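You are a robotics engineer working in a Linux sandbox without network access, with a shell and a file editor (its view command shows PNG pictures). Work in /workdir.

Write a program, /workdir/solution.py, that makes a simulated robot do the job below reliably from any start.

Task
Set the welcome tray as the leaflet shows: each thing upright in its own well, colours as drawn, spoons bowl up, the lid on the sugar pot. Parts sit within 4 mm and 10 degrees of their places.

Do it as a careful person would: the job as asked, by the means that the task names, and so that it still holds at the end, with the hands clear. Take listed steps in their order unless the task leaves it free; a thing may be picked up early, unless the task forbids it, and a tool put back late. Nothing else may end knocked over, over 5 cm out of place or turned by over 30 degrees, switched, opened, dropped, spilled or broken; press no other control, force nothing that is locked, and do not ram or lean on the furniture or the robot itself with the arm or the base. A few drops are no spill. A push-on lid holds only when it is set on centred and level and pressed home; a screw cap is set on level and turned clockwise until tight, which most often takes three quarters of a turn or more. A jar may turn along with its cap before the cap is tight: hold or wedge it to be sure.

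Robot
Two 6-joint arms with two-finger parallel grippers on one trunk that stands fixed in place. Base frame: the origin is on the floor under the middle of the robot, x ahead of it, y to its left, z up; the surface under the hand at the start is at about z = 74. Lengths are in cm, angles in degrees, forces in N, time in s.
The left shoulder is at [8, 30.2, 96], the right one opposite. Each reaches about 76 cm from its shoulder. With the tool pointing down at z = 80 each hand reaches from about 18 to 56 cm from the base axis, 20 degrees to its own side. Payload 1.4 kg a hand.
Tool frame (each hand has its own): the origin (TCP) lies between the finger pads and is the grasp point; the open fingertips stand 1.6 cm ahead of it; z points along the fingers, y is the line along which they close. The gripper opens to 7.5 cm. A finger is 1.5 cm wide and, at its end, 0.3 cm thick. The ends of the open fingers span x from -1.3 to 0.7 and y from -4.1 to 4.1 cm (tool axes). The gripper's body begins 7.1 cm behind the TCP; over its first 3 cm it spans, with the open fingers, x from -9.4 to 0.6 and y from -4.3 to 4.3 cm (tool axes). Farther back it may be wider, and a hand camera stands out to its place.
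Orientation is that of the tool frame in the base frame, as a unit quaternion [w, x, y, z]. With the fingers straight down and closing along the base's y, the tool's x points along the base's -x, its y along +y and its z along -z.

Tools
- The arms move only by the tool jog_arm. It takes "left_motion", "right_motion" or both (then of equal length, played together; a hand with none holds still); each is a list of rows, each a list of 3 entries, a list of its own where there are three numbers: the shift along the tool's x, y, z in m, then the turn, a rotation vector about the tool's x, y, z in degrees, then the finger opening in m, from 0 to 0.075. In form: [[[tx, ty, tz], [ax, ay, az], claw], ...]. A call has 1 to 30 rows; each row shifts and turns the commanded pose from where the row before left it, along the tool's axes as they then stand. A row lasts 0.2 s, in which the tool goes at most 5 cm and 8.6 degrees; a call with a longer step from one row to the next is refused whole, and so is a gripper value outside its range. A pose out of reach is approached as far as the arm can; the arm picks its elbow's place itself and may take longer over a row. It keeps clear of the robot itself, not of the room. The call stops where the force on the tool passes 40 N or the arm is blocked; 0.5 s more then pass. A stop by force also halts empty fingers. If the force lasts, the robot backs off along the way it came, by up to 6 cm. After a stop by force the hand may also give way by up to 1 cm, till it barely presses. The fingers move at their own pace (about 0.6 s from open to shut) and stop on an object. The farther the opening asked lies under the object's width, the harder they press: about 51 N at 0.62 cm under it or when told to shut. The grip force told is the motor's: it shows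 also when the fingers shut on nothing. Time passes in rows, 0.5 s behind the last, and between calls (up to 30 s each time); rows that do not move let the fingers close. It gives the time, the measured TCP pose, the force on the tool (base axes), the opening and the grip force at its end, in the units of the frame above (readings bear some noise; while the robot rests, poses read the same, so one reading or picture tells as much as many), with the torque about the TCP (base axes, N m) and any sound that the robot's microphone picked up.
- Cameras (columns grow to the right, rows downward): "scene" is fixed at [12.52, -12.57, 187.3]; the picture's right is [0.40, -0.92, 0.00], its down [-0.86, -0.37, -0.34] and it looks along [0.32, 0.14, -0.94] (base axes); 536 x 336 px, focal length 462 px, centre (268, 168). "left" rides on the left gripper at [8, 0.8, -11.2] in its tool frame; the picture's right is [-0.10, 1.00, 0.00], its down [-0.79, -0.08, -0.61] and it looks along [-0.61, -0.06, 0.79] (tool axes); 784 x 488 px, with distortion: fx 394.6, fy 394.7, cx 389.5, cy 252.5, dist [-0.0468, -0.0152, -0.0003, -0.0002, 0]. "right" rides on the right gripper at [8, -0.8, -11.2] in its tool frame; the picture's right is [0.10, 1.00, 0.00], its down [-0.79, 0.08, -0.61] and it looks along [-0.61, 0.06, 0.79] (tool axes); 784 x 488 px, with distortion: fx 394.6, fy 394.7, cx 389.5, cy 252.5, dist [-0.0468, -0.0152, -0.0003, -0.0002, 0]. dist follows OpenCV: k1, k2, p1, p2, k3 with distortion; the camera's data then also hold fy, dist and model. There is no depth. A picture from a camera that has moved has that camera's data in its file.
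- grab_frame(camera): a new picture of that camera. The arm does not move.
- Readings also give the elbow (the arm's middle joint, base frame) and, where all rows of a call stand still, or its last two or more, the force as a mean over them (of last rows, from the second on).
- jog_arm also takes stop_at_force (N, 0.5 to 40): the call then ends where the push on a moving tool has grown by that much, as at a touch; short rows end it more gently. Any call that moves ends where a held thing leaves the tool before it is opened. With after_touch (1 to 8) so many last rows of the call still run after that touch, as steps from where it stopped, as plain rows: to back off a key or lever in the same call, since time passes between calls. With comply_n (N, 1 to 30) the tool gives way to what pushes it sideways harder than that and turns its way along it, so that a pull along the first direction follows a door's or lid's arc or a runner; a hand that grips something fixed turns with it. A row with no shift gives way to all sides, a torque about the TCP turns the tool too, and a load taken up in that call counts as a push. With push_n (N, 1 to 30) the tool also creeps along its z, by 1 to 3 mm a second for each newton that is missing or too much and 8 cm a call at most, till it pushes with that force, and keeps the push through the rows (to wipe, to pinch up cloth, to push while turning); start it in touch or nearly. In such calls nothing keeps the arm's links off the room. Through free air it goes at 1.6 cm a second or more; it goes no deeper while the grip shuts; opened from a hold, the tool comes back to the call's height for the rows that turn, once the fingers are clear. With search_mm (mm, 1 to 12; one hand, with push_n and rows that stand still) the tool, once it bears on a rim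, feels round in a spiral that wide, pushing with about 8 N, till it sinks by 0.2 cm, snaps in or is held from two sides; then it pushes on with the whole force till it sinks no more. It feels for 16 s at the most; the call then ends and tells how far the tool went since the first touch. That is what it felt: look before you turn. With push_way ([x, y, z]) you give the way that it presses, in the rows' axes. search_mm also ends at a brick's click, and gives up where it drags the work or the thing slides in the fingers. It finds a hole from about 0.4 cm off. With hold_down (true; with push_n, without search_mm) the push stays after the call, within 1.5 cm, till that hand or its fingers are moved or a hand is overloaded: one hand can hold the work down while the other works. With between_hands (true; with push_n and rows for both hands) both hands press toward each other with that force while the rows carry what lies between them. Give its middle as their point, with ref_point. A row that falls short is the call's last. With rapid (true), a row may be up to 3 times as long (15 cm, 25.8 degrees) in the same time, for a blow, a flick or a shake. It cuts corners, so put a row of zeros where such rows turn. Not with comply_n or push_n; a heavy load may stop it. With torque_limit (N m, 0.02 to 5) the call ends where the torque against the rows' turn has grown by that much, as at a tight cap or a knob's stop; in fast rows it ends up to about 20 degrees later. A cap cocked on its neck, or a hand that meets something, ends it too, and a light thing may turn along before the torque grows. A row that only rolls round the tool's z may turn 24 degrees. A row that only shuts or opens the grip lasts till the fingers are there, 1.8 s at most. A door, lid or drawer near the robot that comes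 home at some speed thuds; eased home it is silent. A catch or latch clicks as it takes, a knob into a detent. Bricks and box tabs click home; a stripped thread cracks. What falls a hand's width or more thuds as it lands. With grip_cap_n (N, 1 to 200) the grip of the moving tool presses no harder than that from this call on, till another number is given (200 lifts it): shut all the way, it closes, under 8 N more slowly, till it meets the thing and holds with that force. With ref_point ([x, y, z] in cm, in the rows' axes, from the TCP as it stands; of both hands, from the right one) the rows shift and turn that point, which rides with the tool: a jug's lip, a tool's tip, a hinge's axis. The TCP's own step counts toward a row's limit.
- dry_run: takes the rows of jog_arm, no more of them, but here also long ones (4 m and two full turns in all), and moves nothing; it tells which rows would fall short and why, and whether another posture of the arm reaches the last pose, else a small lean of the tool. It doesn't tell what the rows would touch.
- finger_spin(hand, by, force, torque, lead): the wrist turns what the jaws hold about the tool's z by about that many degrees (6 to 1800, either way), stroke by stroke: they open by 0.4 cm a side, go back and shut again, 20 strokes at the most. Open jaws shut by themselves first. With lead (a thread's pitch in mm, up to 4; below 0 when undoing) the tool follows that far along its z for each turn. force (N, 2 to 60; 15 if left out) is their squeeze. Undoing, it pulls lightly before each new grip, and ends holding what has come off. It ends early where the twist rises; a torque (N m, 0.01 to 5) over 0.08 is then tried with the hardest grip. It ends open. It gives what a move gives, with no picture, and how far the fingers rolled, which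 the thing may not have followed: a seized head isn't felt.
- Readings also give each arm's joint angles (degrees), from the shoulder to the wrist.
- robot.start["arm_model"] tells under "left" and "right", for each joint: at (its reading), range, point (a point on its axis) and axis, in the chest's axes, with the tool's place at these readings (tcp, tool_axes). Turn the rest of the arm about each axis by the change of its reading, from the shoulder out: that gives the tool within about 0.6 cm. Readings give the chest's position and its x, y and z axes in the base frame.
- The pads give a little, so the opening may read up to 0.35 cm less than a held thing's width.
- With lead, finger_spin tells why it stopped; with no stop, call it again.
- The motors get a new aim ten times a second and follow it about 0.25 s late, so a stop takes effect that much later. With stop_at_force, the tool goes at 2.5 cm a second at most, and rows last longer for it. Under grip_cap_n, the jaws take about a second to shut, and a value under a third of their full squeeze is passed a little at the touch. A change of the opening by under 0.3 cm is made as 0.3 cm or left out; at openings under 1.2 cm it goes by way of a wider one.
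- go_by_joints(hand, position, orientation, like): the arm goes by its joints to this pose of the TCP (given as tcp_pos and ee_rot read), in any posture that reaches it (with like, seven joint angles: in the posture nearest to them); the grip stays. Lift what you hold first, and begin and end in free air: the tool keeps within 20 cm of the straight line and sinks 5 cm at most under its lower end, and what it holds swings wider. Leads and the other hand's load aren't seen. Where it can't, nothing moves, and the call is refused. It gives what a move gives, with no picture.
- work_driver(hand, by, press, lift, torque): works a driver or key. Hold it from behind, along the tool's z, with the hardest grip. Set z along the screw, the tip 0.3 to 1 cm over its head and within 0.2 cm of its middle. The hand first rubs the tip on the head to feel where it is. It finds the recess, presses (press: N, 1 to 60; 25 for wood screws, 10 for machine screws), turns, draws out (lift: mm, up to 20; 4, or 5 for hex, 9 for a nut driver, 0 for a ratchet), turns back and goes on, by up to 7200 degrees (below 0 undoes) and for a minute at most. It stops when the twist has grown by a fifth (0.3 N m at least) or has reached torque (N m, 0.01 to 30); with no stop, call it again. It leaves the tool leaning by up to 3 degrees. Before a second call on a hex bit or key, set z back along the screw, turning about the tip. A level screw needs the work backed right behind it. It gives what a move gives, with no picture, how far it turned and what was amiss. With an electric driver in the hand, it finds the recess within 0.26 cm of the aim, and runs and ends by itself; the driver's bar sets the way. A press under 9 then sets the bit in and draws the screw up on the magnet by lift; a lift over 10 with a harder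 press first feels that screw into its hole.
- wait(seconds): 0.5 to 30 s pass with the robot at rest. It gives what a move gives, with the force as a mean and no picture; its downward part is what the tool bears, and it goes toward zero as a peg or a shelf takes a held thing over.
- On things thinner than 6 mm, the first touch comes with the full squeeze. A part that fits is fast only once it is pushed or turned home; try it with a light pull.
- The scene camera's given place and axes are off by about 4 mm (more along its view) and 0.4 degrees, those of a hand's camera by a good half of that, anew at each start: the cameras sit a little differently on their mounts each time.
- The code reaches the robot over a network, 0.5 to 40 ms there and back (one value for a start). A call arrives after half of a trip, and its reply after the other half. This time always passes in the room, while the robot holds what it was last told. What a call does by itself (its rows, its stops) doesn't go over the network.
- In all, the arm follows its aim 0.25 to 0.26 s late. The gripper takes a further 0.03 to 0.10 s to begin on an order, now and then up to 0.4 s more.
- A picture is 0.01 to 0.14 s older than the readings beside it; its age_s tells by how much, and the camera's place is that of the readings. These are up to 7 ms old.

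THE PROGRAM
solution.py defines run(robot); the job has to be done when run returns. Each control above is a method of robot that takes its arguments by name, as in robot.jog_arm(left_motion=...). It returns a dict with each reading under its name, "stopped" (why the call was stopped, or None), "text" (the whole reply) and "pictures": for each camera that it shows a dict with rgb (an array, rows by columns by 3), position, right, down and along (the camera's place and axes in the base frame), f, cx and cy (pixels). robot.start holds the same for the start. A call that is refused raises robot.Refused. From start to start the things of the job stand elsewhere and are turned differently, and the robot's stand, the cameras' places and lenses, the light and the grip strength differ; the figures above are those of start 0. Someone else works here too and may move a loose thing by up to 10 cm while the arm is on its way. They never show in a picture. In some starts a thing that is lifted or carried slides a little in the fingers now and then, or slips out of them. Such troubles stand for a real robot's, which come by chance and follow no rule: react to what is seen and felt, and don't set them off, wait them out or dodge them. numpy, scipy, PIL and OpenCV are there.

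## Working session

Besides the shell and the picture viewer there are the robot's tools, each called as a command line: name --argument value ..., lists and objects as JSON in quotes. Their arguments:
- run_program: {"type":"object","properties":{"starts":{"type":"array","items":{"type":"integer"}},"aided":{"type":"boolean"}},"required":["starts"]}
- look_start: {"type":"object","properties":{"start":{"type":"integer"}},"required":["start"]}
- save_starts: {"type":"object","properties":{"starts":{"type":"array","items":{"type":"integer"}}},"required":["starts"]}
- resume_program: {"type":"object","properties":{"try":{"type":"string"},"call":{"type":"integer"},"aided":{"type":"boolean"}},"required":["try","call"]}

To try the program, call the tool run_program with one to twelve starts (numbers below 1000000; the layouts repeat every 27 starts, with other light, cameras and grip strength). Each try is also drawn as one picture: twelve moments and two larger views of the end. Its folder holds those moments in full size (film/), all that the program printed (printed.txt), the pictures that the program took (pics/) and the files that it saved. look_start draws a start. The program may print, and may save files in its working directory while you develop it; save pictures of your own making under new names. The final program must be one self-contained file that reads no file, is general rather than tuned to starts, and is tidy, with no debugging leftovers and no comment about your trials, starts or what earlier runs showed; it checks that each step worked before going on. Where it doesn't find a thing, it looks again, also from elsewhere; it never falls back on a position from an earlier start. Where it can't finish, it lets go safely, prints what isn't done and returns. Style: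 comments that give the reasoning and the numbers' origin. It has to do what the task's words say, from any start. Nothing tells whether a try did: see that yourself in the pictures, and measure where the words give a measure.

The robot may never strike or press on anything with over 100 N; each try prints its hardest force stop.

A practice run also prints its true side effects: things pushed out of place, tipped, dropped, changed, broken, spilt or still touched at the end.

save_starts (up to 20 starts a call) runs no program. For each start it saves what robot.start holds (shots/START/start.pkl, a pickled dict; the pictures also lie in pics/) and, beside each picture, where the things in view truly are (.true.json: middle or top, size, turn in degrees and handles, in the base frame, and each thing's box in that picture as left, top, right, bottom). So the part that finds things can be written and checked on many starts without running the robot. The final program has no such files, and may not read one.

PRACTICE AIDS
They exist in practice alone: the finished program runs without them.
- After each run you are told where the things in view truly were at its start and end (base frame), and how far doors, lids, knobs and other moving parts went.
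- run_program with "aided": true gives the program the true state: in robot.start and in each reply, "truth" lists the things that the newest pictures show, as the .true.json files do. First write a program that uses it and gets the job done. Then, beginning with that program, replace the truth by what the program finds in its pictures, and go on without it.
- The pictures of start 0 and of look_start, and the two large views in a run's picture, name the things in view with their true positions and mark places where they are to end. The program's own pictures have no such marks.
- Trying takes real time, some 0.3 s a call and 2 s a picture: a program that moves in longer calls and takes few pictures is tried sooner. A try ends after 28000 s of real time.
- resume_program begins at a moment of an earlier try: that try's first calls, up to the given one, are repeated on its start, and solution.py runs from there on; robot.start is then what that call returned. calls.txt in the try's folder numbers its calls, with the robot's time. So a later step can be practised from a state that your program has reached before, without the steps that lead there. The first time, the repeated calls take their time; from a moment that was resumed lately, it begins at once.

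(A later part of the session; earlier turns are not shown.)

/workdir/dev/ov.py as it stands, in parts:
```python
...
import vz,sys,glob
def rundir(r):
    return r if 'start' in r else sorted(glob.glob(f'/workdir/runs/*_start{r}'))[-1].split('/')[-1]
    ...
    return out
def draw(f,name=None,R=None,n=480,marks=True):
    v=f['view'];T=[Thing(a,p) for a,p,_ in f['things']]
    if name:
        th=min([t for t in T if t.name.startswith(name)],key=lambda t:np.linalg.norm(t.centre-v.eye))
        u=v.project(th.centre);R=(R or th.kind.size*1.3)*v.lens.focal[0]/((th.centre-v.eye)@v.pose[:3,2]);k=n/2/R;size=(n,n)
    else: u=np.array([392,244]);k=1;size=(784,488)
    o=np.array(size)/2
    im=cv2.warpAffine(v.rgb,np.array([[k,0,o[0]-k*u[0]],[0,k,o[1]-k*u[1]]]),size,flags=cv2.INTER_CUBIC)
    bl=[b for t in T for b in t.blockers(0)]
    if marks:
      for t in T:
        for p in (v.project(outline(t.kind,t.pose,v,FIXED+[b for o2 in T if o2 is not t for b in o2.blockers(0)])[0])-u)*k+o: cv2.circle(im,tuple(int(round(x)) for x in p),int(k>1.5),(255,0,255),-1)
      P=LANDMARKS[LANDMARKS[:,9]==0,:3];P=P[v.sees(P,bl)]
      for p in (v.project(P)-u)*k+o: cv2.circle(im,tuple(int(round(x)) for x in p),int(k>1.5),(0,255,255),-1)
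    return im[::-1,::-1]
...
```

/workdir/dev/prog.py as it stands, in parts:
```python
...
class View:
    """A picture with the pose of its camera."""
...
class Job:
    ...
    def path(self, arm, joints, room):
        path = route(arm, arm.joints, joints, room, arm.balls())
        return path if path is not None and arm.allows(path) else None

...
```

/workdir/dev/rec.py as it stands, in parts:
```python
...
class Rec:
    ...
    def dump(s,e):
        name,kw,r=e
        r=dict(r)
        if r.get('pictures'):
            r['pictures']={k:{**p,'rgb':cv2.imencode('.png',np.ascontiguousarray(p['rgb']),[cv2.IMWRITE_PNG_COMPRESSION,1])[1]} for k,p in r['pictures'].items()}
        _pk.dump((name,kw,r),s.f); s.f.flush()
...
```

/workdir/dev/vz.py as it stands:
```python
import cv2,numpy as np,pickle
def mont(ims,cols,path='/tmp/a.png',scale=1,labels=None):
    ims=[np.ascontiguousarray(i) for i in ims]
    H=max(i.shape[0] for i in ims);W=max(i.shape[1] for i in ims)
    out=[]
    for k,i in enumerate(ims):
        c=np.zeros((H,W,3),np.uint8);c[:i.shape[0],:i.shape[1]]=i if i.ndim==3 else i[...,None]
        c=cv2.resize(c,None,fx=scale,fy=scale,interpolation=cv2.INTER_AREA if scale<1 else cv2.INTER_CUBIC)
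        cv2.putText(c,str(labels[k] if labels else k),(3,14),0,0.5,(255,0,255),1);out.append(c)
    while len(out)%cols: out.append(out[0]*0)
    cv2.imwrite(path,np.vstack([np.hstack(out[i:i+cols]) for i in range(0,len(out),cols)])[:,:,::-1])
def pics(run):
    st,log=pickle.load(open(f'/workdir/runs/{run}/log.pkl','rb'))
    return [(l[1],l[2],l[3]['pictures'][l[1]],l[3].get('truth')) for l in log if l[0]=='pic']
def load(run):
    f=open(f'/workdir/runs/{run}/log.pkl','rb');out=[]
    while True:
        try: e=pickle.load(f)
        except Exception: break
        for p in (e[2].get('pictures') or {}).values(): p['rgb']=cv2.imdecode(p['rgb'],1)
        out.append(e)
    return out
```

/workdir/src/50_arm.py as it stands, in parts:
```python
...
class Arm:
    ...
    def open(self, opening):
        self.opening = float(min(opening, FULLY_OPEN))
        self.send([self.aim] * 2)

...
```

View /workdir/start0/pics/000_scene.png

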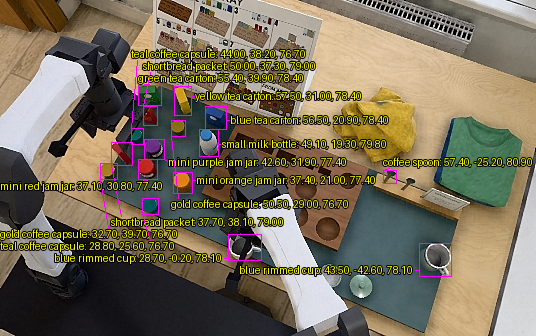

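```bash
cd /workdir/runs; awk '/===== card/,/===== red jam/' 016_start2/log.txt | head -75 | cut -c1-170; echo; awk '/===== card/,/===== red jam/' 016_start5/log.txt | head -70 | grep -v confirm | cut -c1-170
```

```text
 324 ===== card cpu 46
 326 PICK card right [  9.07 -36.75  80.85] lean 0 w0.1 site [0. 0. 8.] [-22.  56. -35.  66.   1.  68.]
 329   pic 73 right 27/0.69 d0.02,0.06
 329   confirm card True c0.40 s0.93 d0.06 [  9.13 -36.77  80.86] 
 329   confirm lid True c0.68 s0.98 d0.10  
 332   pic 74 right 25/0.68 d0.01,0.02
 332   confirm card True c0.54 s0.85 d0.13 [  9.14 -36.77  80.73] 
 332   confirm lid True c0.74 s0.97 d0.00  
 333    glide [-0.23 -0.2  -0.2 ] miss [-0.11  0.06 -0.31] 0.6 
 334    glide [ 0.34 -0.06 -2.97] miss [ 0.07 -0.01  0.27] 0.5 
 335    glide [-0.01  0.01 -1.06] miss [ 0.03 -0.07  0.07] 0.4 
 336   shut 0.15 20.3
 337    glide [0. 0. 3.] miss [-0.44  0.13 -0.23] 1.0 [  8.91 -36.58  78.39]
 338   pic 75 right 24/0.67 d0.01,0.02
 338   load s0.86 w0.15 dh [0.04 0.02 0.02 0.35 0.68 0.09] foot [  8.89 -36.53  78.42] 
 340  PUT [10.31  2.   75.8 ] 1.6 lean 1 [ 23.  62. -48.  72.  -2. 114.]
 341   pic 76 right 208/0.93 d0.13,0.19
 341   load s0.85 w0.15 dh [ 0.04 -0.02  0.12  0.14  0.7   0.22] foot [ 9.97  2.03 79.5 ] 
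 342    glide [ 0.35 -0.01 -1.19] miss [-0.1  -0.07 -0.14] 0.3 [10.18  1.93 78.16]
 343    glide [ 0.1   0.07 -0.31] miss [ 0.11  0.01 -0.02] 0.4 [10.39  2.   77.83]
 344   pic 77 right 179/0.94 d0.06,0.06
 344   load s0.77 w0.15 dh [-0.01 -0.03  0.07  0.36 -0.29  0.08] foot [10.26  1.85 77.9 ] 
 345    glide [-0.02 -0.01 -0.25] miss [-0.03  0.03  0.02] 0.4 [10.23  1.99 77.67]
 346    glide [ 0.03 -0.03 -0.77] miss [-0.11 -0.04 -0.13] 0.2 [10.18  1.94 76.77]
 347    glide [ 0.  0. -1.] miss [-0.02 -0.06  0.77] 0.6 [10.24  1.92 76.55]
 348    glide [ 0.   0.  -0.5] miss [ 0.01 -0.03  0.48] 0.8 [10.37  1.94 76.54]
 349    glide [ 0.   0.  -0.5] miss [-0.   -0.08  0.46] 0.4 [10.37  1.92 76.5 ]
 350    glide [ 0.   0.  -0.5] miss [-0.02 -0.01  0.52] 0.7 [10.44  1.97 76.53]
 351   pic 78 right 157/0.98 d0.06,0.05
 351   load s0.77 w0.17 dh [-0.03 -0.01 -0.07  0.7  -0.65  0.16] foot [10.44  1.9  76.7 ] 
 352    glide [0.09 0.21 1.62] miss [-0.1  -0.   -0.31] 0.4 [10.17  2.01 77.99]
 353    glide [ 0.1   0.   -0.14] miss [-0.11  0.02  0.14] 0.2 [10.17  2.03 77.99]
 354   pic 79 right 180/0.95 d0.07,0.10
 354   load s0.80 w0.15 dh [ 0.01 -0.04  0.06  0.59  0.23  0.01] foot [10.19  2.07 77.91] 
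 355    glide [ 0.12  0.06 -0.25] miss [-0.03 -0.09  0.05] 0.3 [10.26  1.95 77.7 ]
 356    glide [ 0.03  0.09 -0.8 ] miss [-0.03 -0.07 -0.04] 0.4 [10.25  1.97 76.86]
 357    glide [ 0.  0. -1.] miss [ 0.04 -0.02  0.68] 0.2 [10.3   1.99 76.55]
 358    glide [ 0.   0.  -0.5] miss [ 0.02 -0.03  0.52] 0.0 [10.31  1.96 76.56]
 359    glide [ 0.   0.  -0.5] miss [-0.01 -0.    0.5 ] 0.0 [10.3   1.96 76.56]
 360    glide [ 0.   0.  -0.5] miss [ 0.01 -0.01  0.49] 0.0 [10.31  1.95 76.55]
 361   pic 80 right 156/0.90 d0.08,0.08
 361   load s0.85 w0.15 dh [-0.02  0.02  0.02 -0.12 -0.49  0.18] foot [10.41  1.9  76.59] 
 362    glide [-0.01  0.08  1.72] miss [ 0.08 -0.05 -0.58] 0.3 [10.42  1.92 77.73]
 363    glide [-0.08  0.05  0.13] miss [0.13 0.02 0.24] 0.3 [10.47  2.04 78.1 ]
 364   pic 81 right 200/0.98 d0.04,0.03
 364   load s0.77 w0.15 dh [-0.03  0.04  0.   -0.44 -0.78  0.12] foot [10.5   1.96 78.15] 
 365    glide [-0.1   0.   -0.49] miss [0.06 0.05 0.35] 0.4 [10.42  2.07 78.01]
 366    glide [-0.06 -0.05 -1.1 ] miss [0.03 0.02 0.82] 0.2 [10.35  2.05 77.72]
 367    stir 0.21 [10.33  2.03 76.58]
 368    glide [ 0.   0.  -0.5] miss [-0.    0.05  0.44] 0.2 [10.31  2.11 76.52]
 369    glide [ 0.   0.  -0.5] miss [0.   0.03 0.51] 0.0 [10.31  2.14 76.52]
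 370    glide [ 0.   0.  -0.5] miss [0.01 0.08 0.51] 0.1 [10.31  2.21 76.53]
 371    glide [ 0.   0.  -0.5] miss [-0.03 -0.    0.5 ] 0.0 [10.29  2.2  76.53]
 372   pic 82 right 77/0.43 d0.04,0.07 170/0.96 d0.16,0.15
 372   load s0.86 w0.15 dh [ 0.    0.04  0.02 -0.41 -0.06 -0.02] foot [10.32  2.17 76.57] 
 373    glide [-0.1  -0.06  1.73] miss [ 0.11  0.02 -0.44] 0.4 [10.37  2.02 77.86]
 374    glide [-0.11 -0.02 -0.01] miss [-0.02  0.    0.15] 0.3 [10.29  2.04 78.  ]
 375   pic 83 right 191/0.98 d0.03,0.04
 375   load s0.81 w0.15 dh [-0.01 -0.02  0.06  0.27 -0.23 -0.04] foot [10.15  1.96 77.98] 
 376    glide [ 0.06  0.04 -0.33] miss [-0.12 -0.   -0.03] 0.1 [10.18  1.99 77.62]
 377    glide [ 0.12  0.   -0.72] miss [-0.03 -0.02  0.18] 0.3 [10.23  1.96 77.08]
 378    glide [ 0.  0. -1.] miss [0.02 0.02 0.49] 0.1 [10.26  1.98 76.57]
 379    glide [ 0.   0.  -0.5] miss [ 0.05 -0.02  0.46] 0.2 [10.28  1.96 76.53]
 380    glide [ 0.   0.  -0.5] miss [0.06 0.02 0.52] 0.2 [10.32  1.95 76.54]
 381    glide [ 0.   0.  -0.5] miss [0.01 0.   0.5 ] 0.0 [10.33  1.95 76.54]
 382   pic 84 right 170/0.96 d0.06,0.07
 382   load s0.86 w0.15 dh [-0.01  0.04  0.03 -0.37 -0.38  0.09] foot [10.38  1.94 76.6 ] 
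 383    glide [-0.08  0.01  1.7 ] miss [ 0.1   0.05 -0.35] 0.3 [10.37  2.02 77.95]
 384    glide [-0.1  -0.05 -0.1 ] miss [0.06 0.1  0.55] 0.5 [10.41  2.13 78.4 ]
 385   pic 85 right 194/0.98 d0.03,0.05
 385   load s0.86 w0.15 dh [-0.03 -0.04  0.05  0.4  -0.6   0.13] foot [10.24  2.09 78.38] 
 386    glide [ 0.   -0.1  -0.74] miss [-0.08 -0.05  0.31] 0.3 [10.25  1.98 77.96]
 387    glide [ 0.08  0.05 -1.06] miss [-0.08 -0.03  0.97] 0.2 [10.24  1.99 77.87]
 388    stir 0.27 [10.26  2.01 77.91]
 389    glide [ 0.   0.  -0.5] miss [-0.16  0.04  0.16] 0.2 [10.08  2.05 77.56]

 431 ===== card cpu 53
 433 PICK card right [  9.07 -36.75  80.85] lean 12 w0.1 site [0. 0. 9.] [ -17.   51.  -32.   75.   11. -108.]
 436   pic 97 right 13/0.14 d0.01,0.04 25/0.28 d0.10,0.16
 436 PRINT card: the card is not where it was
 437 SEARCH ['card']
 440   pic 98 right 63/0.55 d0.04,0.04
 443   pic 99 right 122/0.94 d0.05,0.07
 446   pic 100 right 40/0.69 d0.05,0.11
 449   pic 101 right 42/0.52 d0.03,0.08
 449 SEARCHED, missing []
 451 PICK card right [  8.68 -36.7   82.52] lean 24 w0.1 site [0. 0. 9.] [-14.  37. -11.  53. -22.  75.]
 454   pic 102 right 26/0.87 d0.03,0.05
 457   pic 103 right 24/0.83 d0.03,0.03
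 458    glide [-0.26  0.28 -0.59] miss [-0.02 -0.02 -0.23] 0.3 
 459    glide [ 0.27  0.02 -2.05] miss [-0.03 -0.03  0.2 ] 0.7 
 460    glide [ 0.11  0.03 -1.  ] miss [-0.02  0.09 -0.11] 0.4 
 461    glide [ 0.02 -0.09  0.11] miss [ 0.02 -0.02 -0.08] 0.3 
 462   shut 0.11 22.3
 463    glide [0. 0. 3.] miss [ 0.15  0.23 -0.06] 0.9 [  9.66 -36.66  80.38]
 464   pic 104 right 3/0.11 d0.02,0.03 28/1.00 d0.09,0.21
 464   load s0.80 w0.11 dh [ 0.16 -0.02  0.1   0.33  1.35  0.39] foot [  9.61 -36.42  80.21] 
 467  PUT [10.25  2.   75.8 ] 1.6 lean 26 [ 24.  56. -41.  64.  24. -65.]
 468   pic 105 right 64/0.21 d0.01,0.02 183/0.63 d0.34,0.71
 468   load s0.81 w0.07 dh [ 0.18 -0.04  0.14  0.68  1.48  0.08] foot [10.75  2.   79.53] 
 469    glide [-0.45  0.01 -1.23] miss [-0.07 -0.13  0.74] 0.9 [10.33  1.87 79.04]
 470    glide [ 0.07  0.13 -1.19] miss [0.16 0.05 1.02] 1.2 [10.61  2.1  78.88]
 471   pic 106 right 44/0.15 d0.01,0.02 222/0.74 d0.25,0.55
 471   load s0.81 w0.07 dh [ 0.07  0.09 -0.   -0.92  0.97  0.77] foot [10.04  1.94 79.06] 
 472    glide [ 0.05  0.14 -1.41] miss [ 0.09 -0.08  1.32] 1.1 [10.41  2.07 78.98]
 473    glide [-0.09  0.08 -2.07] miss [0.62 0.   1.82] 2.5 [11.22  2.22 78.74]
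 474    stir 0.15 [14.36  2.56 78.23]
 475    glide [ 0.   0.  -0.5] miss [-1.98 -0.09 -0.5 ] 4.7 [11.62  2.42 77.17]
 476    stir 0.15 [11.65  2.45 77.17]
 477    glide [ 0.   0.  -0.5] miss [-0.24  0.28  0.45] 0.6 [11.43  2.81 77.13]
 478    glide [ 0.   0.  -0.5] miss [-0.02  0.06  0.52] 0.5 [11.48  2.91 77.16]
 479    stir 0.35 [11.5   2.93 77.17]
 480    glide [ 0.   0.  -0.5] miss [-0.01  0.    0.49] 0.4 [11.52  2.98 77.16]
 481   pic 107 right 184/0.72 d0.08,0.12
 481   load s0.50 w0.18 dh [-0.09  0.09 -0.06 -1.21 -0.77  0.35] foot [11.43  3.21 77.35] 
 482    glide [-0.66 -0.48  1.03] miss [ 0.36  0.53 -1.  ] 1.3 [10.67  2.72 77.31]
 483    glide [-0.36 -0.53  0.55] miss [ 0.02  0.37 -0.46] 0.7 [10.27  2.45 77.4 ]
 484   pic 108 right 237/0.85 d0.07,0.11
 484   load s0.54 w0.11 dh [ 0.03  0.02  0.09 -0.15 -0.2   0.6 ] foot [10.32  2.37 77.23] 
 485    glide [ 0.06 -0.38  0.42] miss [-0.04  0.29 -0.45] 0.5 [10.24  2.25 77.2 ]
 486    glide [ 0.04 -0.29 -0.3 ] miss [0.01 0.26 0.37] 0.4 [10.31  2.26 77.27]
 487    stir 0.18 [10.32  2.29 77.31]
 488    glide [ 0.   0.  -0.5] miss [-0.03  0.02  0.4 ] 0.2 [10.26  2.31 77.22]
 489    stir 0.28 [10.3   2.31 77.29]
 490    glide [ 0.   0.  -0.5] miss [-0.03 -0.03  0.46] 0.0 [10.27  2.28 77.25]
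 491    stir 0.38 [10.35  2.28 77.26]
 492    glide [ 0.   0.  -0.5] miss [-0.   -0.01  0.48] 0.0 [10.35  2.27 77.24]
 493   pic 109 right 243/0.85 d0.07,0.06
 493   load s0.84 w0.11 dh [ 0.06 -0.01  0.15  0.42 -0.22  1.08] foot [10.29  2.27 77.18] 
 494    glide [ 0.08 -0.24  1.12] miss [-0.07  0.2  -1.08] 0.5 [10.1   2.18 77.22]
 495    glide [ 0.07 -0.2   0.63] miss [-0.05  0.09 -0.29] 0.7 [10.09  2.11 77.56]
 496   pic 110 right 244/0.82 d0.07,0.08
 496   load s0.18 w0.12 dh [ 0.06 -0.01  0.15  0.42 -0.22  1.08] foot [10.03  2.08 77.5 ] 
 497    glide [ 0.09 -0.07  0.15] miss [-0.05  0.06 -0.09] 0.3 [10.16  2.09 77.56]
 498    glide [ 0.05 -0.06 -0.66] miss [-0.01  0.01  0.44] 0.2 [10.27  2.03 77.34]
 499    stir 0.21 [10.27  2.02 77.34]
```

```bash
cd /workdir/dev; export OMP_NUM_THREADS=1; cat > cache.py <<'E'
# cache.py RUN: per-picture cache of a run (png-encoded) for quick access
import sys,pickle,os,glob,cv2
def rundir(r):
    return r if 'start' in r else sorted(glob.glob(f'/workdir/runs/*_start{r}'))[-1].split('/')[-1]
def frames(run):
    run=rundir(run);p=f'/workdir/runs/{run}/frames.pkl'
    if os.path.exists(p): return pickle.load(open(p,'rb'))
    f=open(f'/workdir/runs/{run}/log.pkl','rb');out={};last=None
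    while True:
        try: name,kw,r=pickle.load(f)
        except Exception: break
        if name=='grab_frame': pic=list(r['pictures'].values())[0];tr=r.get('truth');cam=kw['camera']
        if name in('jog_arm','start'): last=r
        if name=='note' and kw['kind']=='state':
            if kw['pose'] is not None: out[kw['pic']]=dict(pose=kw['pose'],truth=tr,cam=cam,pic=pic,first=kw['things'],extra=kw.get('extra'),width=last[cam+'_width'])
            if kw['pic'] in out: out[kw['pic']]['things']=kw['things']
    pickle.dump(out,open(p,'wb'));return out
def pic(f): return {**f['pic'],'rgb':cv2.imdecode(f['pic']['rgb'],1)}
E
python - <<'E'
s=open('ov.py').read()
i=s.index('def rundir');j=s.index('def draw')
s=s[:i]+'from cache import frames,pic\n'+s[j:]
s=s.replace("v=f['view'];","v=View(pic(f),f['pose']);")
open('ov.py','w').write(s)
E
time python ov.py 5 97 102 104 105; du -sh ../runs/016_start5/*; df -h /workdir | tail -1
```

```text
148K	../runs/016_start5/calls.txt
3.8M	../runs/016_start5/film
1.9M	../runs/016_start5/film.png
892M	../runs/016_start5/frames.pkl
919M	../runs/016_start5/log.pkl
380K	../runs/016_start5/log.txt
862M	../runs/016_start5/pics
4.0K	../runs/016_start5/printed.txt
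104K	../runs/016_start5/solution.py
/dev/vda        252G  8.4G   73G  11% /
real	0m8.504s
user	0m4.560s
sys	0m3.778s
```

View /tmp/a.png

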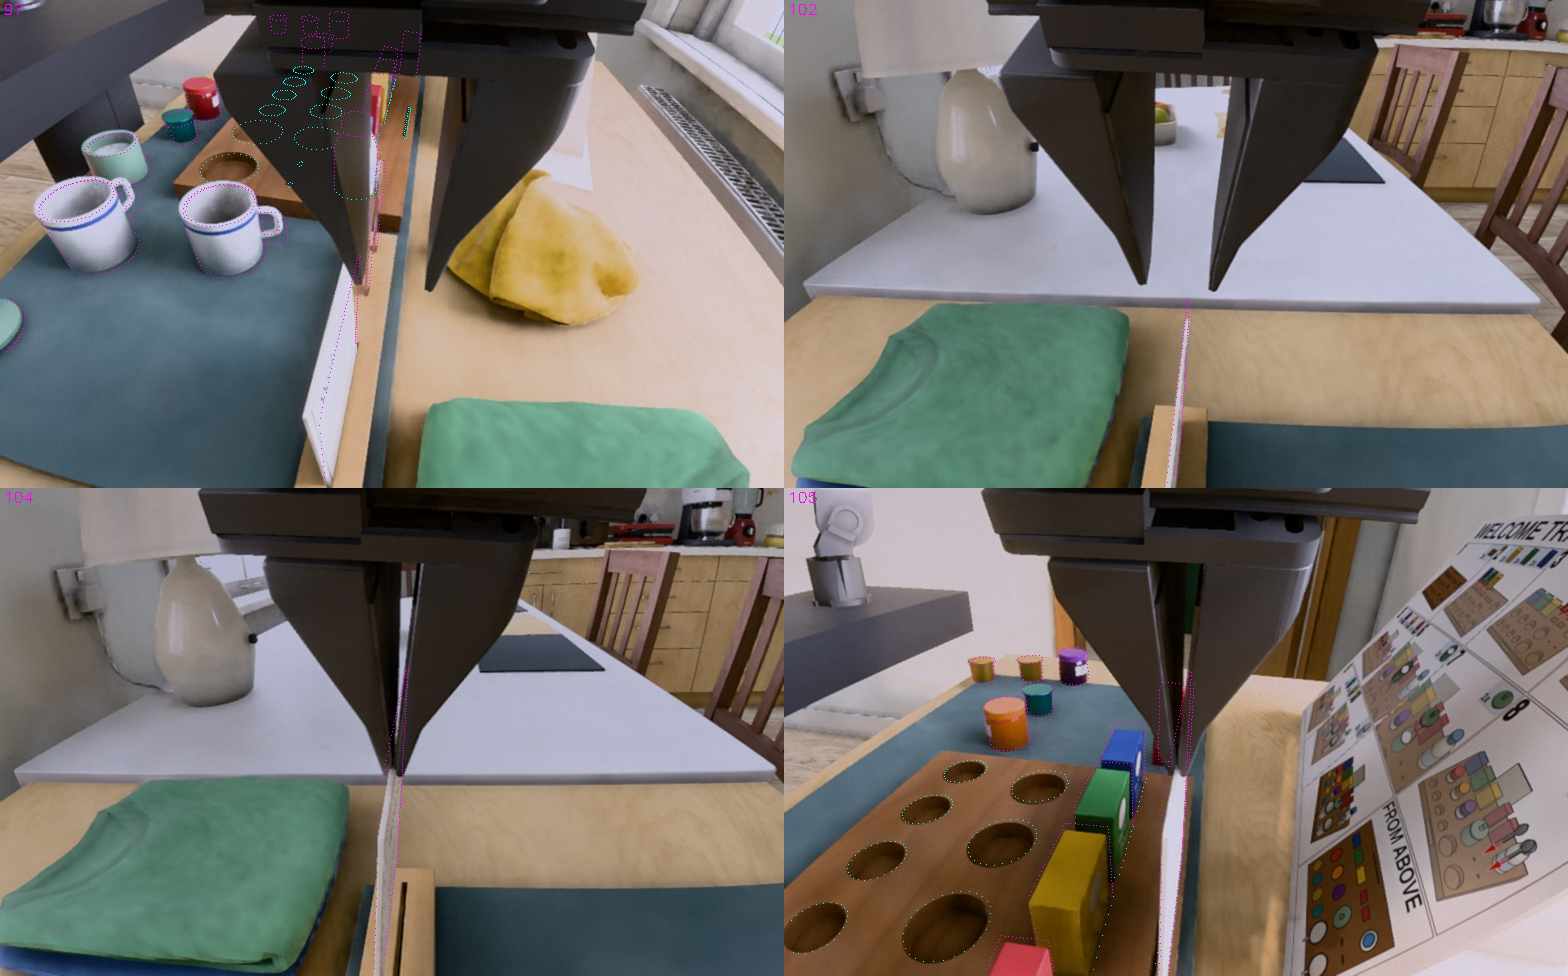

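```bash
cd /workdir/runs; awk '/===== lid/,/===== spoon 1/' 016_start0/log.txt | head -42 | cut -c1-150; echo; awk '/===== spoon 1/,/===== spoon 2/' 016_start0/log.txt | awk '/PICK/{n++} n==1' | head -48 | cut -c1-150
```

```text
 734 ===== lid cpu 81
 736 PICK lid right [-16.68 -25.98  76.56] lean 0 w1.3 site [-0.    0.    2.75] [ 3. 23. 36. 32.  0.  1.]
 739   pic 156 right 135/0.75 d0.08,0.14
 739   confirm lid True c0.56 s0.98 d0.08  
 742   pic 157 right 31/0.44 d0.02,0.03 31/0.44 d0.02,0.06
 742   confirm lid True c0.61 s0.89 d0.01  
 743    glide [ 0.02  0.39 -0.28] miss [ 0.1  -0.   -0.02] 0.3 
 744    glide [-0.1   0.   -0.73] miss [-0.05  0.1   0.09] 0.2 
 745    glide [ 0.05 -0.1  -0.89] miss [-0.14  0.05 -0.17] 0.5 
 746    glide [ 0.14 -0.05  0.17] miss [0.07 0.02 0.05] 0.2 
 747   shut 1.29 20.3
 748    glide [0. 0. 3.] miss [ 0.04  0.03 -0.15] 0.2 [-16.56 -25.99  78.05]
 749   pic 158 right 48/0.55 d0.02,0.02
 749   load s0.68 w1.29 dh [ 0.   -0.   -0.06  0.16  0.08 -0.  ] foot [-16.55 -26.    78.15] 
 751  PUT [-0.17 -5.19 79.1 ] 0.7 lean 0 [ 23.  52. -23.  62.   0.  98.]
 752   pic 159 right 91/0.69 d0.07,0.11
 752   load s0.85 w1.29 dh [ 0.    0.   -0.04  0.18 -0.11  0.05] foot [-0.19 -5.69 82.04] 
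 753    glide [ 0.02  0.5  -1.34] miss [-0.01 -0.01 -0.12] 0.2 [-0.19 -5.2  80.58]
 754    glide [ 0.01  0.01 -0.33] miss [ 0.02 -0.01 -0.01] 0.3 [-0.15 -5.21 80.24]
 755   pic 160 right 107/0.83 d0.03,0.03
 755   load s0.68 w1.29 dh [ 0.   -0.   -0.06  0.09  0.22  0.03] foot [-0.18 -5.22 80.29] 
 756    glide [ 0.01  0.04 -0.99] miss [ 0.07 -0.02  0.2 ] 0.1 [-0.1 -5.2 79.5]
 757    glide [ 0.   0.  -0.5] miss [ 0.01 -0.02  0.49] 0.0 [-0.09 -5.22 79.49]
 758    glide [ 0.   0.  -0.5] miss [ 0.03 -0.03  0.5 ] 0.1 [-0.05 -5.25 79.49]
 759    glide [ 0.   0.  -0.5] miss [-0.   -0.01  0.51] 0.3 [-0.04 -5.24 79.5 ]
 760   pic 161 right 95/0.78 d0.02,0.03
 760   load s0.63 w1.29 dh [ 0.01 -0.   -0.09  0.2   0.66  0.01] foot [-0.1  -5.23 79.55] 
 761    glide [-0.07  0.08  1.15] miss [ 0.1   0.03 -0.2 ] 0.2 [-0.07 -5.15 80.5 ]
 762    glide [-0.1  -0.03 -0.25] miss [-0.05 -0.01  0.15] 0.1 [-0.22 -5.2  80.4 ]
 763   pic 162 right 105/0.80 d0.03,0.05
 763   load s0.76 w1.29 dh [ 0.   -0.   -0.05  0.14  0.08  0.05] foot [-0.24 -5.22 80.36] 
 764    glide [ 0.07  0.01 -0.31] miss [-0.04 -0.02  0.04] 0.2 [-0.2  -5.21 80.09]
 765    glide [ 0.04  0.02 -0.79] miss [-0.06 -0.07  0.2 ] 0.4 [-0.22 -5.26 79.5 ]
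 766    glide [ 0.   0.  -0.5] miss [ 0.05 -0.01  0.51] 0.2 [-0.17 -5.27 79.5 ]
 767    glide [ 0.   0.  -0.5] miss [ 0.   -0.02  0.48] 0.1 [-0.16 -5.29 79.48]
 768    glide [ 0.   0.  -0.5] miss [ 0.01 -0.01  0.5 ] 0.0 [-0.15 -5.29 79.48]
 769   pic 163 right 88/0.76 d0.02,0.02
 769   load s0.64 w1.29 dh [ 0.01 -0.   -0.09  0.21  0.69  0.01] foot [-0.18 -5.25 79.55] 
 770    glide [0.02 0.1  1.15] miss [ 0.14 -0.06  0.04] 0.2 [-0.02 -5.25 80.74]
 771    glide [-0.14  0.06 -0.49] miss [-0.07 -0.02  0.02] 0.1 [-0.24 -5.21 80.27]
 772   pic 164 right 106/0.82 d0.03,0.04
 772   load s0.74 w1.29 dh [ 0.01 -0.   -0.06  0.12  0.28  0.03] foot [-0.25 -5.23 80.26] 

 941 PICK spoon right [  9.17 -27.52  80.98] lean 26 w2.1 site [0. 0. 9.] [ -0.  44. -15.  36.   1.  -1.]
 944   pic 212 right 15/0.54 d0.03,0.06 23/0.82 d0.07,0.10
 944   confirm spoon True c0.20 s0.92 d0.07 [  9.21 -27.58  80.97] err[-0.04 -4.85  0.07] tilt 1/2
 947   pic 213 right 16/0.59 d0.03,0.03 23/0.85 d0.04,0.07
 947   confirm spoon True c0.19 s0.89 d0.11 [  9.23 -27.55  80.86] err[-0.02 -4.82 -0.04] tilt 0/2
 948    glide [ 0.07  0.41 -0.63] miss [-0.04 -0.01 -0.06] 0.2 
 949    glide [ 0.04  0.   -2.43] miss [-0.01  0.05 -0.02] 0.4 
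 950    glide [ 0.01 -0.06 -0.78] miss [0.04 0.   0.15] 0.1 
 951    glide [-0.04 -0.   -0.15] miss [-0.03  0.01 -0.08] 0.1 
 952   shut 2.07 20.2
 953    glide [0. 0. 3.] miss [-0.06  0.04 -0.26] 0.4 [  9.15 -27.47  78.26]
 954   pic 214 right 37/0.82 d0.04,0.05
 954   load s0.97 w2.07 dh [-0.07 -0.01  0.02  0.17 -1.3  -0.14] foot [  9.31 -27.5   78.27] err[-0.05 -4.74  2.72] tilt 1/2
 956  PUT [ -0.55 -11.4   75.8 ] 1.6 lean 23 [22. 33.  3. 34. -8. 21.]
 957   pic 215 right 121/0.89 d0.04,0.03
 957   load s0.90 w2.07 dh [-0.07 -0.01  0.02  0.18 -1.26 -0.07] foot [ -0.57 -11.62  79.8 ] err[-9.83 11.05  4.25] tilt 1/2
 958    glide [ 0.04  0.32 -1.5 ] miss [-0.02 -0.07 -0.13] 0.2 [ -0.58 -11.49  78.17]
 959    glide [ 0.02  0.07 -0.32] miss [ 0.02 -0.05 -0.02] 0.3 [ -0.57 -11.47  77.82]
 960   pic 216 right 119/0.88 d0.05,0.06
 960   load s0.85 w2.07 dh [ 0.07 -0.02 -0.05  0.26  1.33 -0.22] foot [ -0.96 -11.54  77.87] err[-9.95 11.22  2.31] tilt 3/2
 961    glide [-0.03  0.1  -0.23] miss [-0.09 -0.05 -0.22] 0.3 [ -0.67 -11.44  77.43]
 962    glide [ 0.09  0.05 -0.53] miss [0.01 0.04 0.42] 0.4 [ -0.5  -11.39  77.32]
 963    stir 0.15 [ -0.43 -11.39  77.3 ]
 964    glide [ 0.   0.  -0.5] miss [0.13 0.1  0.51] 0.5 [ -0.23 -11.29  77.32]
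 965    stir 0.25 [ -0.06 -11.14  77.33]
 966    glide [ 0.   0.  -0.5] miss [0.03 0.07 0.47] 0.3 [  0.01 -11.07  77.31]
 967    stir 0.35 [  0.2  -11.13  77.34]
 968    glide [ 0.   0.  -0.5] miss [0.18 0.09 0.64] 0.5 [  0.45 -11.04  77.48]
 969   pic 217 right 103/0.85 d0.05,0.07
 969   load s0.90 w2.07 dh [-0.03 -0.02  0.    0.17 -0.52 -0.13] foot [  0.71 -10.95  77.5 ] err[-8.89 11.82  1.93] tilt 4/2
 970    glide [-0.65 -0.52  0.86] miss [-0.02  0.24  0.02] 0.6 [ -0.51 -11.22  78.33]
 971    glide [ 0.02 -0.24 -0.47] miss [ 0.04 -0.13  0.12] 0.2 [ -0.53 -11.51  77.97]
 972   pic 218 right 116/0.88 d0.02,0.02
 972   load s0.90 w2.07 dh [ 0.02 -0.02 -0.01  0.27  0.37 -0.13] foot [ -0.66 -11.57  77.98] err[-9.81 11.17  2.43] tilt 1/2
 973    glide [-0.06  0.16 -0.34] miss [ 0.01 -0.04 -0.06] 0.1 [ -0.52 -11.43  77.59]
 974    glide [-0.01  0.04 -0.69] miss [ 0.03 -0.02  0.28] 0.2 [ -0.5  -11.4   77.18]
 975    stir 0.18 [ -0.51 -11.35  76.74]
 976    glide [ 0.  0. -1.] miss [-0.03  0.02  0.14] 0.1 [ -0.55 -11.31  75.88]
 977    glide [ 0.   0.  -0.5] miss [ 0.01 -0.05  0.24] 0.1 [ -0.52 -11.36  75.62]
 978    glide [ 0.   0.  -0.5] miss [ 0.04 -0.06  0.44] 0.1 [ -0.5  -11.42  75.56]
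 978  DOWN [ 0.05 -0.02 -0.24]
 981    glide [-0.   -0.02  3.  ] miss [-0.06 -0.03 -0.4 ] 0.4 
 983   pic 219 right 120/0.86 d0.04,0.07
 983   confirm spoon None c-0.64 s0.65 d0.00 [ -0.49 -11.44  80.91] err[-9.74 11.29  0.01] tilt 0/2
 983 SEARCH ['lid']
 986   pic 220 right 310/0.77 d0.05,0.12
 989   pic 221 right 261/0.82 d0.02,0.09
 992   pic 222 right 317/0.74 d0.03,0.03
```

```bash
cd /workdir/runs; awk '/===== gold capsule 1/,/===== teal capsule 1/' 016_start2/log.txt | awk '/PICK/{n++} n==1' | head -30 | cut -c1-150; echo;  awk '/===== gold capsule 1/,/===== teal capsule 1/' 016_start2/log.txt | awk '/PICK/{n++} n==2' | head -36 | cut -c1-150; echo; awk '/===== cup 1/,/===== cup 2/' 016_start2/log.txt | awk '/PICK/{n++} n==2' | head -36 | cut -c1-150
```

```text
 914 PICK gold capsule left [-17.03  41.55  76.53] lean -4 w3.4 site [-0.   0.   3.2] [ 9. 17. 45. 33.  1.  5.]
 917   pic 211 left 57/0.63 d0.04,0.05
 917   confirm gold capsule True c0.78 s0.94 d0.14  err[-0.04  0.07 -0.17] tilt 3/0
 917   confirm gold capsule True c0.81 s0.97 d0.13  err[-0.07 -0.02 -0.13] tilt 4/0
 920   pic 212 left 0/0.00 d0.00,0.00 15/0.45 d0.07,0.12
 920   confirm gold capsule True c0.80 s0.91 d0.26  err[-0.11  0.1   0.08] tilt 3/0
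 920   confirm gold capsule True c0.88 s0.79 d0.05  err[-0.05  0.02 -0.1 ] tilt 4/0
 921    glide [-0.46  0.18 -0.09] miss [ 0.02 -0.09 -0.04] 0.3 
 922    glide [-0.02  0.11 -0.68] miss [-0.01  0.02  0.07] 0.3 
 923    glide [ 0.    0.01 -0.87] miss [ 0.01 -0.01 -0.03] 0.2 
 924   shut 3.49 15.9
 925    glide [0. 0. 3.] miss [0.15 0.04 0.07] 0.5 [-16.85  41.65  78.35]
 926   pic 213 left 0/0.00 d0.00,0.00 13/0.39 d0.07,0.09
 926   load s0.86 w3.49 dh [-0.01 -0.03 -0.04  0.38  0.13 -0.  ] foot [-16.86  41.61  78.35] err[-0.15  0.11  0.05] tilt 3/0
 928  PUT [-7.55 15.2  75.8 ] 1.6 lean -0 [-44.  35.  14.  41.  -0.  76.]
 929   pic 214 left 46/0.47 d0.04,0.04 68/0.69 d0.06,0.11
 929   load s0.92 w3.49 dh [-0.01 -0.02 -0.02  0.64 -0.27  0.05] foot [-7.39 15.03 79.7 ] err[ 0.06  0.08 -0.  ] tilt 1/3
 930    glide [-0.16  0.12 -1.39] miss [0.11 0.08 0.08] 0.3 [-7.43 15.3  78.37]
 931    glide [-0.11 -0.08 -0.53] miss [-0.03  0.04 -0.09] 0.1 [-7.58 15.24 77.76]
 932   pic 215 left 49/0.64 d0.03,0.02
 932   load s0.92 w3.49 dh [-0.01 -0.02 -0.02  0.69 -0.1   0.  ] foot [-7.59 15.16 77.74] err[0.06 0.09 0.04] tilt 0/2
 933    glide [ 0.04  0.05 -0.84] miss [0.09 0.06 0.21] 0.3 [-7.47 15.27 77.11]
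 934    glide [ 0.   0.  -0.5] miss [0.1  0.07 0.08] 0.1 [-7.37 15.34 76.69]
 935    glide [ 0.  0. -1.] miss [0.03 0.07 0.53] 0.2 [-7.35 15.41 76.23]
 936    glide [ 0.   0.  -0.5] miss [ 0.   -0.01  0.53] 0.0 [-7.35 15.4  76.26]
 937    glide [ 0.   0.  -0.5] miss [ 0.01 -0.    0.48] 0.0 [-7.34 15.4  76.24]
 938    glide [ 0.   0.  -0.5] miss [-0.01 -0.    0.5 ] 0.1 [-7.35 15.4  76.24]
 939   pic 216 left 24/0.36 d0.02,0.02 46/0.70 d0.07,0.09
 939   load s0.95 w3.49 dh [-0.02 -0.   -0.02  0.25 -0.26 -0.04] foot [-7.32 15.29 76.21] err[0.13 0.03 0.01] tilt 0/2
 940    glide [-0.23 -0.11  2.09] miss [ 0.12  0.14 -0.14] 0.3 [-7.44 15.34 78.16]

1006 PICK gold capsule left [-18.79  31.16  76.7 ] lean 0 w3.4 site [-0.   0.   3.2] [-20.  11.  52.  28.  -0.   3.]
1009   pic 231 left 32/0.40 d0.02,0.02 32/0.40 d0.03,0.03
1009   confirm gold capsule True c0.81 s1.00 d0.20  err[-0.01 -0.01 -0.2 ] tilt 3/0
1012   pic 232 left 20/0.34 d0.02,0.02 20/0.34 d0.03,0.08
1012   confirm gold capsule True c0.88 s0.94 d0.02  err[-0.02 -0.01 -0.19] tilt 4/0
1013    glide [-0.36  0.2  -0.36] miss [-0.07  0.01 -0.12] 0.2 
1014    glide [ 0.07 -0.01 -0.48] miss [0.11 0.03 0.1 ] 0.3 
1015    glide [-0.11 -0.03 -0.9 ] miss [-0.06  0.06  0.1 ] 0.2 
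1016    glide [ 0.06 -0.06 -0.1 ] miss [-0.05  0.07 -0.04] 0.2 
1017   shut 3.48 16.9
1018    glide [0. 0. 3.] miss [ 0.26 -0.09  0.02] 0.5 [-18.57  31.1   78.04]
1019   pic 233 left 19/0.31 d0.03,0.03 20/0.33 d0.05,0.08
1019   load s0.87 w3.48 dh [ 0.02 -0.01 -0.08 -0.42  0.38  0.02] foot [-18.57  31.12  78.1 ] err[-0.03  0.01 -0.1 ] tilt 3/0
1021  PUT [-7.55 15.2  75.8 ] 1.6 lean 0 [-42.  38.   8.  45.  -1.  48.]
1022   pic 234 left 72/0.65 d0.03,0.03
1022   load s0.91 w3.48 dh [ 0.01 -0.01 -0.06 -0.26  0.72  0.02] foot [-7.09 14.92 79.73] err[-0.05 -0.04 -0.17] tilt 1/4
1023    glide [-0.43  0.26 -1.43] miss [ 0.18 -0.09  0.68] 0.9 [-7.32 15.09 78.98]
1024    glide [-0.18  0.09 -1.13] miss [ 0.17 -0.09  1.05] 0.9 [-7.33 15.09 78.91]
1025   pic 235 left 54/0.54 d0.05,0.05
1025   load s0.85 w3.48 dh [ 0.01  0.   -0.04  0.12  0.72 -0.01] foot [-7.32 14.97 78.86] err[ 0.02 -0.19 -0.34] tilt 1/0
1026    glide [-0.21  0.2  -1.21] miss [ 0.23 -0.14  1.15] 0.7 [-7.28 15.05 78.8 ]
1027    glide [-0.23  0.14 -1.9 ] miss [ 0.22 -0.09  1.43] 1.1 [-7.26 15.1  78.33]
1028    stir 0.15 [-7.24 15.11 78.27]
1029    glide [ 0.   0.  -0.5] miss [0.05 0.01 0.54] 0.6 [-7.15 15.14 78.31]
1030    stir 0.25 [-7.12 15.13 78.29]
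1031    glide [ 0.   0.  -0.5] miss [0.01 0.03 0.45] 0.5 [-7.09 15.16 78.24]
1032    stir 0.35 [-7.04 15.13 78.22]
1033    glide [ 0.   0.  -0.5] miss [-0.    0.01  0.49] 0.6 [-7.01 15.15 78.21]
1034   pic 236 left 15/0.15 d0.00,0.00 57/0.55 d0.13,0.21
1034   load s0.51 w3.43 dh [-0.02  0.   -0.28  0.03 -0.05 -0.  ] foot [-7.04 14.97 78.51] err[ 0.12 -0.18 -0.69] tilt 4/0
1035    glide [-0.31  0.18 -0.2 ] miss [ 0.39 -0.21  0.3 ] 1.7 [-7.06 14.98 78.6 ]
1036    glide [-0.39  0.21 -0.75] miss [ 0.38 -0.21  0.7 ] 1.1 [-7.11 14.99 78.56]
1037   pic 237 left 61/0.63 d0.02,0.02
1037   load s0.60 w3.43 dh [-0.01  0.02 -0.17 -0.19  0.2  -0.07] foot [-7.05 14.96 78.4 ] err[ 0.06 -0.21 -0.8 ] tilt 1/2
1038    glide [-0.41  0.24 -0.75] miss [ 0.2  -0.12  0.12] 0.7 [-7.34 15.04 77.77]
1039    glide [-0.2   0.12 -0.87] miss [ 0.19 -0.12  0.8 ] 0.7 [-7.33 15.05 77.71]

2203 PICK cup right [-7.48 -5.27 80.31] lean 24 w5.7 site [0.  0.  4.4] [ 26.  18.  33.  19.  12. -28.]
2206   pic 526 right 108/0.55 d0.05,0.04
2206   confirm cup True c0.31 s0.42 d0.11  err[-0.25  0.26  1.2 ] tilt 0/0
2206   confirm pot None c0.01 s0.50 d0.00  
2209   pic 527 right 92/0.53 d0.03,0.02
2209   confirm cup True c0.31 s0.47 d0.19  err[-0.09  0.19  1.2 ] tilt 0/0
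2209   confirm pot None c0.03 s0.53 d0.00  
2210    glide [-0.14 -0.25 -0.47] miss [-0.17  0.09 -0.07] 0.5 
2211    glide [ 0.17 -0.09 -2.13] miss [ 0.01 -0.12  0.09] 0.6 
2212    glide [-0.01  0.12 -0.89] miss [ 0.02 -0.02 -0.01] 0.2 
2213   shut 5.69 17.2
2214    glide [0. 0. 3.] miss [-0.25 -0.16 -0.25] 0.8 [-7.51 -5.54 80.14]
2215   pic 528 right 50/0.35 d0.02,0.03 82/0.55 d0.14,0.10
2215   load s0.37 w5.68 dh [ 0.   -0.03  0.01  0.44 -0.79  0.34] foot [-7.48 -5.65 80.13] err[ 0.04 -0.02  1.23] tilt 0/0
2217  PUT [-7.35 -5.8  75.8 ] 1.6 lean 23 [ 26.  20.  36.  14.   8. -17.]
2218   pic 529 right 132/0.68 d0.02,0.02
2218   load s0.39 w5.68 dh [ 0.01 -0.04  0.02 -0.09  0.61  0.3 ] foot [-7.47 -5.97 79.35] err[ 0.12 -0.11  1.18] tilt 2/1
2219    glide [-0.03  0.11 -1.06] miss [ 0.05 -0.03 -0.08] 0.3 [-7.31 -5.85 78.22]
2220    glide [-0.05  0.03 -0.37] miss [0.09 0.04 0.08] 0.2 [-7.25 -5.75 77.93]
2221   pic 530 right 120/0.66 d0.03,0.06
2221   load s0.45 w5.68 dh [ 0.06 -0.03  0.07  0.07  0.54  0.03] foot [-7.27 -5.73 77.91] err[ 0.   -0.11  1.2 ] tilt 0/2
2222    glide [-0.03 -0.06 -0.25] miss [ 0.07  0.05 -0.02] 0.4 [-7.25 -5.76 77.63]
2223    glide [-0.07 -0.05 -0.73] miss [0.16 0.12 0.4 ] 0.7 [-7.15 -5.64 77.31]
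2224    stir 0.15 [-7.16 -5.59 77.3 ]
2225    glide [ 0.   0.  -0.5] miss [-0.02  0.05  0.52] 0.3 [-7.17 -5.52 77.31]
2226    stir 0.25 [-7.1  -5.58 77.34]
2227    glide [ 0.   0.  -0.5] miss [ 0.02 -0.    0.5 ] 0.2 [-7.06 -5.59 77.34]
2228    stir 0.35 [-7.07 -5.43 77.33]
2229    glide [ 0.   0.  -0.5] miss [-0.    0.    0.49] 0.2 [-7.06 -5.42 77.32]
2230   pic 531 right 106/0.60 d0.04,0.04
2230   load s0.50 w5.68 dh [ 0.02 -0.05 -0.    0.34  0.54 -0.12] foot [-7.03 -5.46 77.41] err[0.11 0.02 1.19] tilt 2/0
2231    glide [-0.22 -0.24  0.91] miss [-0.01  0.06 -0.04] 0.6 [-7.33 -5.71 78.27]
2232    glide [ 0.01 -0.06 -0.41] miss [0.18 0.08 0.16] 0.2 [-7.16 -5.73 78.01]
2233   pic 532 right 120/0.65 d0.04,0.04
2233   load s0.48 w5.68 dh [ 0.06 -0.03  0.03  0.29  1.24 -0.32] foot [-7.21 -5.74 77.99] err[ 0.01 -0.09  1.19] tilt 1/0
2234    glide [-0.17 -0.1  -0.34] miss [0.06 0.08 0.03] 0.5 [-7.27 -5.69 77.69]
```

```bash
cd /workdir/dev; export OMP_NUM_THREADS=1; for s in 0 2 5; do echo "start $s"; awk '$1<1000' ../runs/016_start$s/log.txt | awk '/ pic /{p=$3} /confirm/{ if ($0 ~ /None|False/) print p, $0}' | cut -c1-110 | head -24; done; grep -n "PICK cup" ../runs/016_start2/log.txt | head -2;  awk '/===== cup 1/,/===== cup 2/' ../runs/016_start2/log.txt | awk '/PICK/{n++} n==1' | head -30 | cut -c1-150
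```

```text
start 0
44  177   confirm cup False c-0.78 s0.37 d0.00  err[-3.61 -3.49  0.04] tilt 0/0
77  343   confirm card None c-0.12 s0.45 d0.00  
78  350   confirm card None c-0.24 s0.43 d0.00  
120  558   confirm spoon None c0.08 s0.47 d0.00 [  9.37 -22.67  80.78] err[ 0.12  0.06 -0.12] tilt 1/2
121  563   confirm pot None c0.00 s0.52 d0.00  
219  983   confirm spoon None c-0.64 s0.65 d0.00 [ -0.49 -11.44  80.91] err[-9.74 11.29  0.01] tilt 0/2
start 2
100  458   confirm spoon None c0.09 s0.43 d0.00 [  9.26 -22.76  80.95] err[ 0.01 -0.03  0.05] tilt 1/2
100  458   confirm spoon None c0.04 s0.44 d0.00 [  9.27 -27.55  80.95] err[ 0.02 -4.82  0.05] tilt 0/2
100  458   confirm blue tea False c-0.38 s0.00 d0.00 [ 6.02 14.31 78.97] err[-0.03  0.04 -0.03] tilt 0/0
100  458   confirm yellow tea None c-0.04 s0.00 d0.00 [ 6.13  2.67 78.98] err[ 0.08 -0.   -0.02] tilt 1/0
100  458   confirm green tea False c-0.27 s0.00 d0.00 [ 6.07  8.38 79.  ] err[0.02 0.01 0.  ] tilt 1/0
132  592   confirm purple jam False c-0.16 s0.48 d0.00  err[ 0.32 -7.26 -0.16] tilt 3/0
204  880   confirm spoon None c-0.39 s0.60 d0.00 [ -0.61 -11.44  81.04] err[-9.86 11.29  0.14] tilt 0/2
210  910   confirm spoon None c-0.56 s0.70 d0.00 [ -0.59 -15.55  80.97] err[ 0.26 -0.12 -0.03] tilt 1/5
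start 5
97  436   confirm card None c0.19 s0.29 d0.00 [  9.07 -36.75  80.85] 
101  449   confirm spoon None c-0.03 s0.50 d0.00 [  9.27 -27.55  80.95] err[ 0.02 -4.82  0.05] tilt 0/2
159  677   confirm red jam False c-0.08 s0.30 d0.00  err[-0.52 -8.17 -0.  ] tilt 0/0
163  692   confirm milk None c0.13 s0.37 d0.00 [  5.98 -14.22  80.33] err[ 0.03  0.01 -0.07] tilt 1/0
163  692   confirm card None c0.41 s0.19 d0.00  
178  766   confirm gold capsule None c-0.10 s0.52 d0.00  err[0.05 0.15 0.  ] tilt 0/0
184  798   confirm pot None c-0.19 s0.69 d0.00  
188  811   confirm spoon None c0.03 s0.47 d0.00 [  9.24 -27.52  80.96] err[-0.01  0.01  0.06] tilt 1/2
188  811   confirm blue tea None c0.03 s0.50 d0.00 [ 6.1  14.15 78.96] err[ 0.05 -0.02 -0.04] tilt 1/0
188  811   confirm orange jam None c-0.22 s0.61 d0.00 [-0.75  7.92 78.07] err[-0.    0.05 -0.13] tilt 2/0
188  811   confirm purple jam None c-0.01 s0.47 d0.00 [-0.56  1.59 78.02] err[ 0.09 -0.08 -0.18] tilt 1/0
190  819   confirm pot None c-0.12 s0.70 d0.00  
194  832   confirm orange jam False c-0.35 s0.64 d0.00 [-0.75  7.92 78.07] err[-0.    0.05 -0.13] tilt 2/0
214  901   confirm pot None c-0.19 s0.71 d0.00  
237  982   confirm pot None c-0.18 s0.63 d0.00  
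241  995   confirm green tea None c0.08 s0.30 d0.00 [ 6.06  8.44 78.98] err[ 0.01 -0.03 -0.02] tilt 0/0
1996:2114 PICK cup right [-12.88 -30.81  78.1 ] lean 24 w5.7 site [0.  0.  4.4] [-25.  13.  44.  32.  23. -87.]
2109:2203 PICK cup right [-7.48 -5.27 80.31] lean 24 w5.7 site [0.  0.  4.4] [ 26.  18.  33.  19.  12. -28.]
2114 PICK cup right [-12.88 -30.81  78.1 ] lean 24 w5.7 site [0.  0.  4.4] [-25.  13.  44.  32.  23. -87.]
2117   pic 506 right 146/0.70 d0.05,0.13
2117   confirm cup True c0.43 s0.54 d0.08  err[0.03 0.03 0.  ] tilt 0/0
2117   confirm spoon None c0.01 s0.23 d0.00  err[-20.22 -13.31  -5.56] tilt 90/5
2117   confirm spoon None c-0.24 s0.10 d0.00  err[-20.21 -14.98  -5.55] tilt 90/5
2120   pic 507 right 102/0.65 d0.02,0.03
2120   confirm cup True c0.47 s0.51 d0.07  err[ 0.07  0.1  -0.  ] tilt 0/0
2120   confirm spoon None c0.01 s0.22 d0.00  err[-20.22 -13.31  -5.56] tilt 90/5
2120   confirm spoon None c-0.30 s0.08 d0.00  err[-20.21 -14.98  -5.55] tilt 90/5
2121    glide [-0.2   0.08 -0.46] miss [-0.01  0.04 -0.04] 0.2 
2122    glide [ 0.   -0.04 -2.16] miss [-0.07  0.09  0.04] 0.0 
2123    glide [ 0.07 -0.09 -0.84] miss [ 0.11  0.   -0.05] 0.2 
2124   shut 5.65 16.2
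2125    glide [0. 0. 3.] miss [-0.14  0.04  0.1 ] 0.6 [-12.94 -30.67  78.3 ]
2126   pic 508 right 51/0.57 d0.01,0.04
2126   load s0.53 w5.65 dh [-0.02  0.03  0.   -0.31 -1.29 -0.27] foot [-12.94 -30.6   78.32] err[-0.    0.06  0.01] tilt 1/1
2128  PUT [-7.35 -5.8  75.8 ] 1.6 lean 23 [28. 20. 36. 13.  1. -1.]
2129   pic 509 right 156/0.87 d0.08,0.03
2129   load s0.59 w5.65 dh [-0.01  0.02 -0.01 -0.16 -1.22  0.01] foot [-7.26 -6.11 79.16] err[-0.04  0.04  0.07] tilt 1/2
2130    glide [-0.13  0.28 -0.87] miss [-0.1   0.06  0.08] 0.2 [-7.45 -5.73 78.38]
2131    glide [ 0.1  -0.06 -0.53] miss [-0.06  0.01 -0.01] 0.4 [-7.39 -5.77 77.84]
2132   pic 510 right 151/0.88 d0.02,0.04
2132   load s0.61 w5.65 dh [-0.01  0.02 -0.01 -0.17 -1.26 -0.07] foot [-7.37 -5.77 77.86] err[0.01 0.05 0.05] tilt 0/1
2133    glide [ 0.05 -0.02 -0.96] miss [0.03 0.02 0.05] 0.3 [-7.34 -5.79 76.94]
2134    glide [ 0.  0. -1.] miss [0.06 0.02 0.33] 0.2 [-7.29 -5.78 76.28]
2135    glide [ 0.   0.  -0.5] miss [0.02 0.02 0.49] 0.2 [-7.28 -5.78 76.26]
2136    glide [ 0.   0.  -0.5] miss [0.01 0.02 0.5 ] 0.2 [-7.27 -5.76 76.26]
2137    glide [ 0.   0.  -0.5] miss [0.1  0.04 0.5 ] 0.0 [-7.17 -5.72 76.26]
2138   pic 511 right 132/0.84 d0.03,0.03
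2138   load s0.65 w5.64 dh [-0.04  0.03 -0.   -0.41 -1.94 -0.22] foot [-7.12 -5.67 76.28] err[-0.02  0.05 -0.02] tilt 0/1
```

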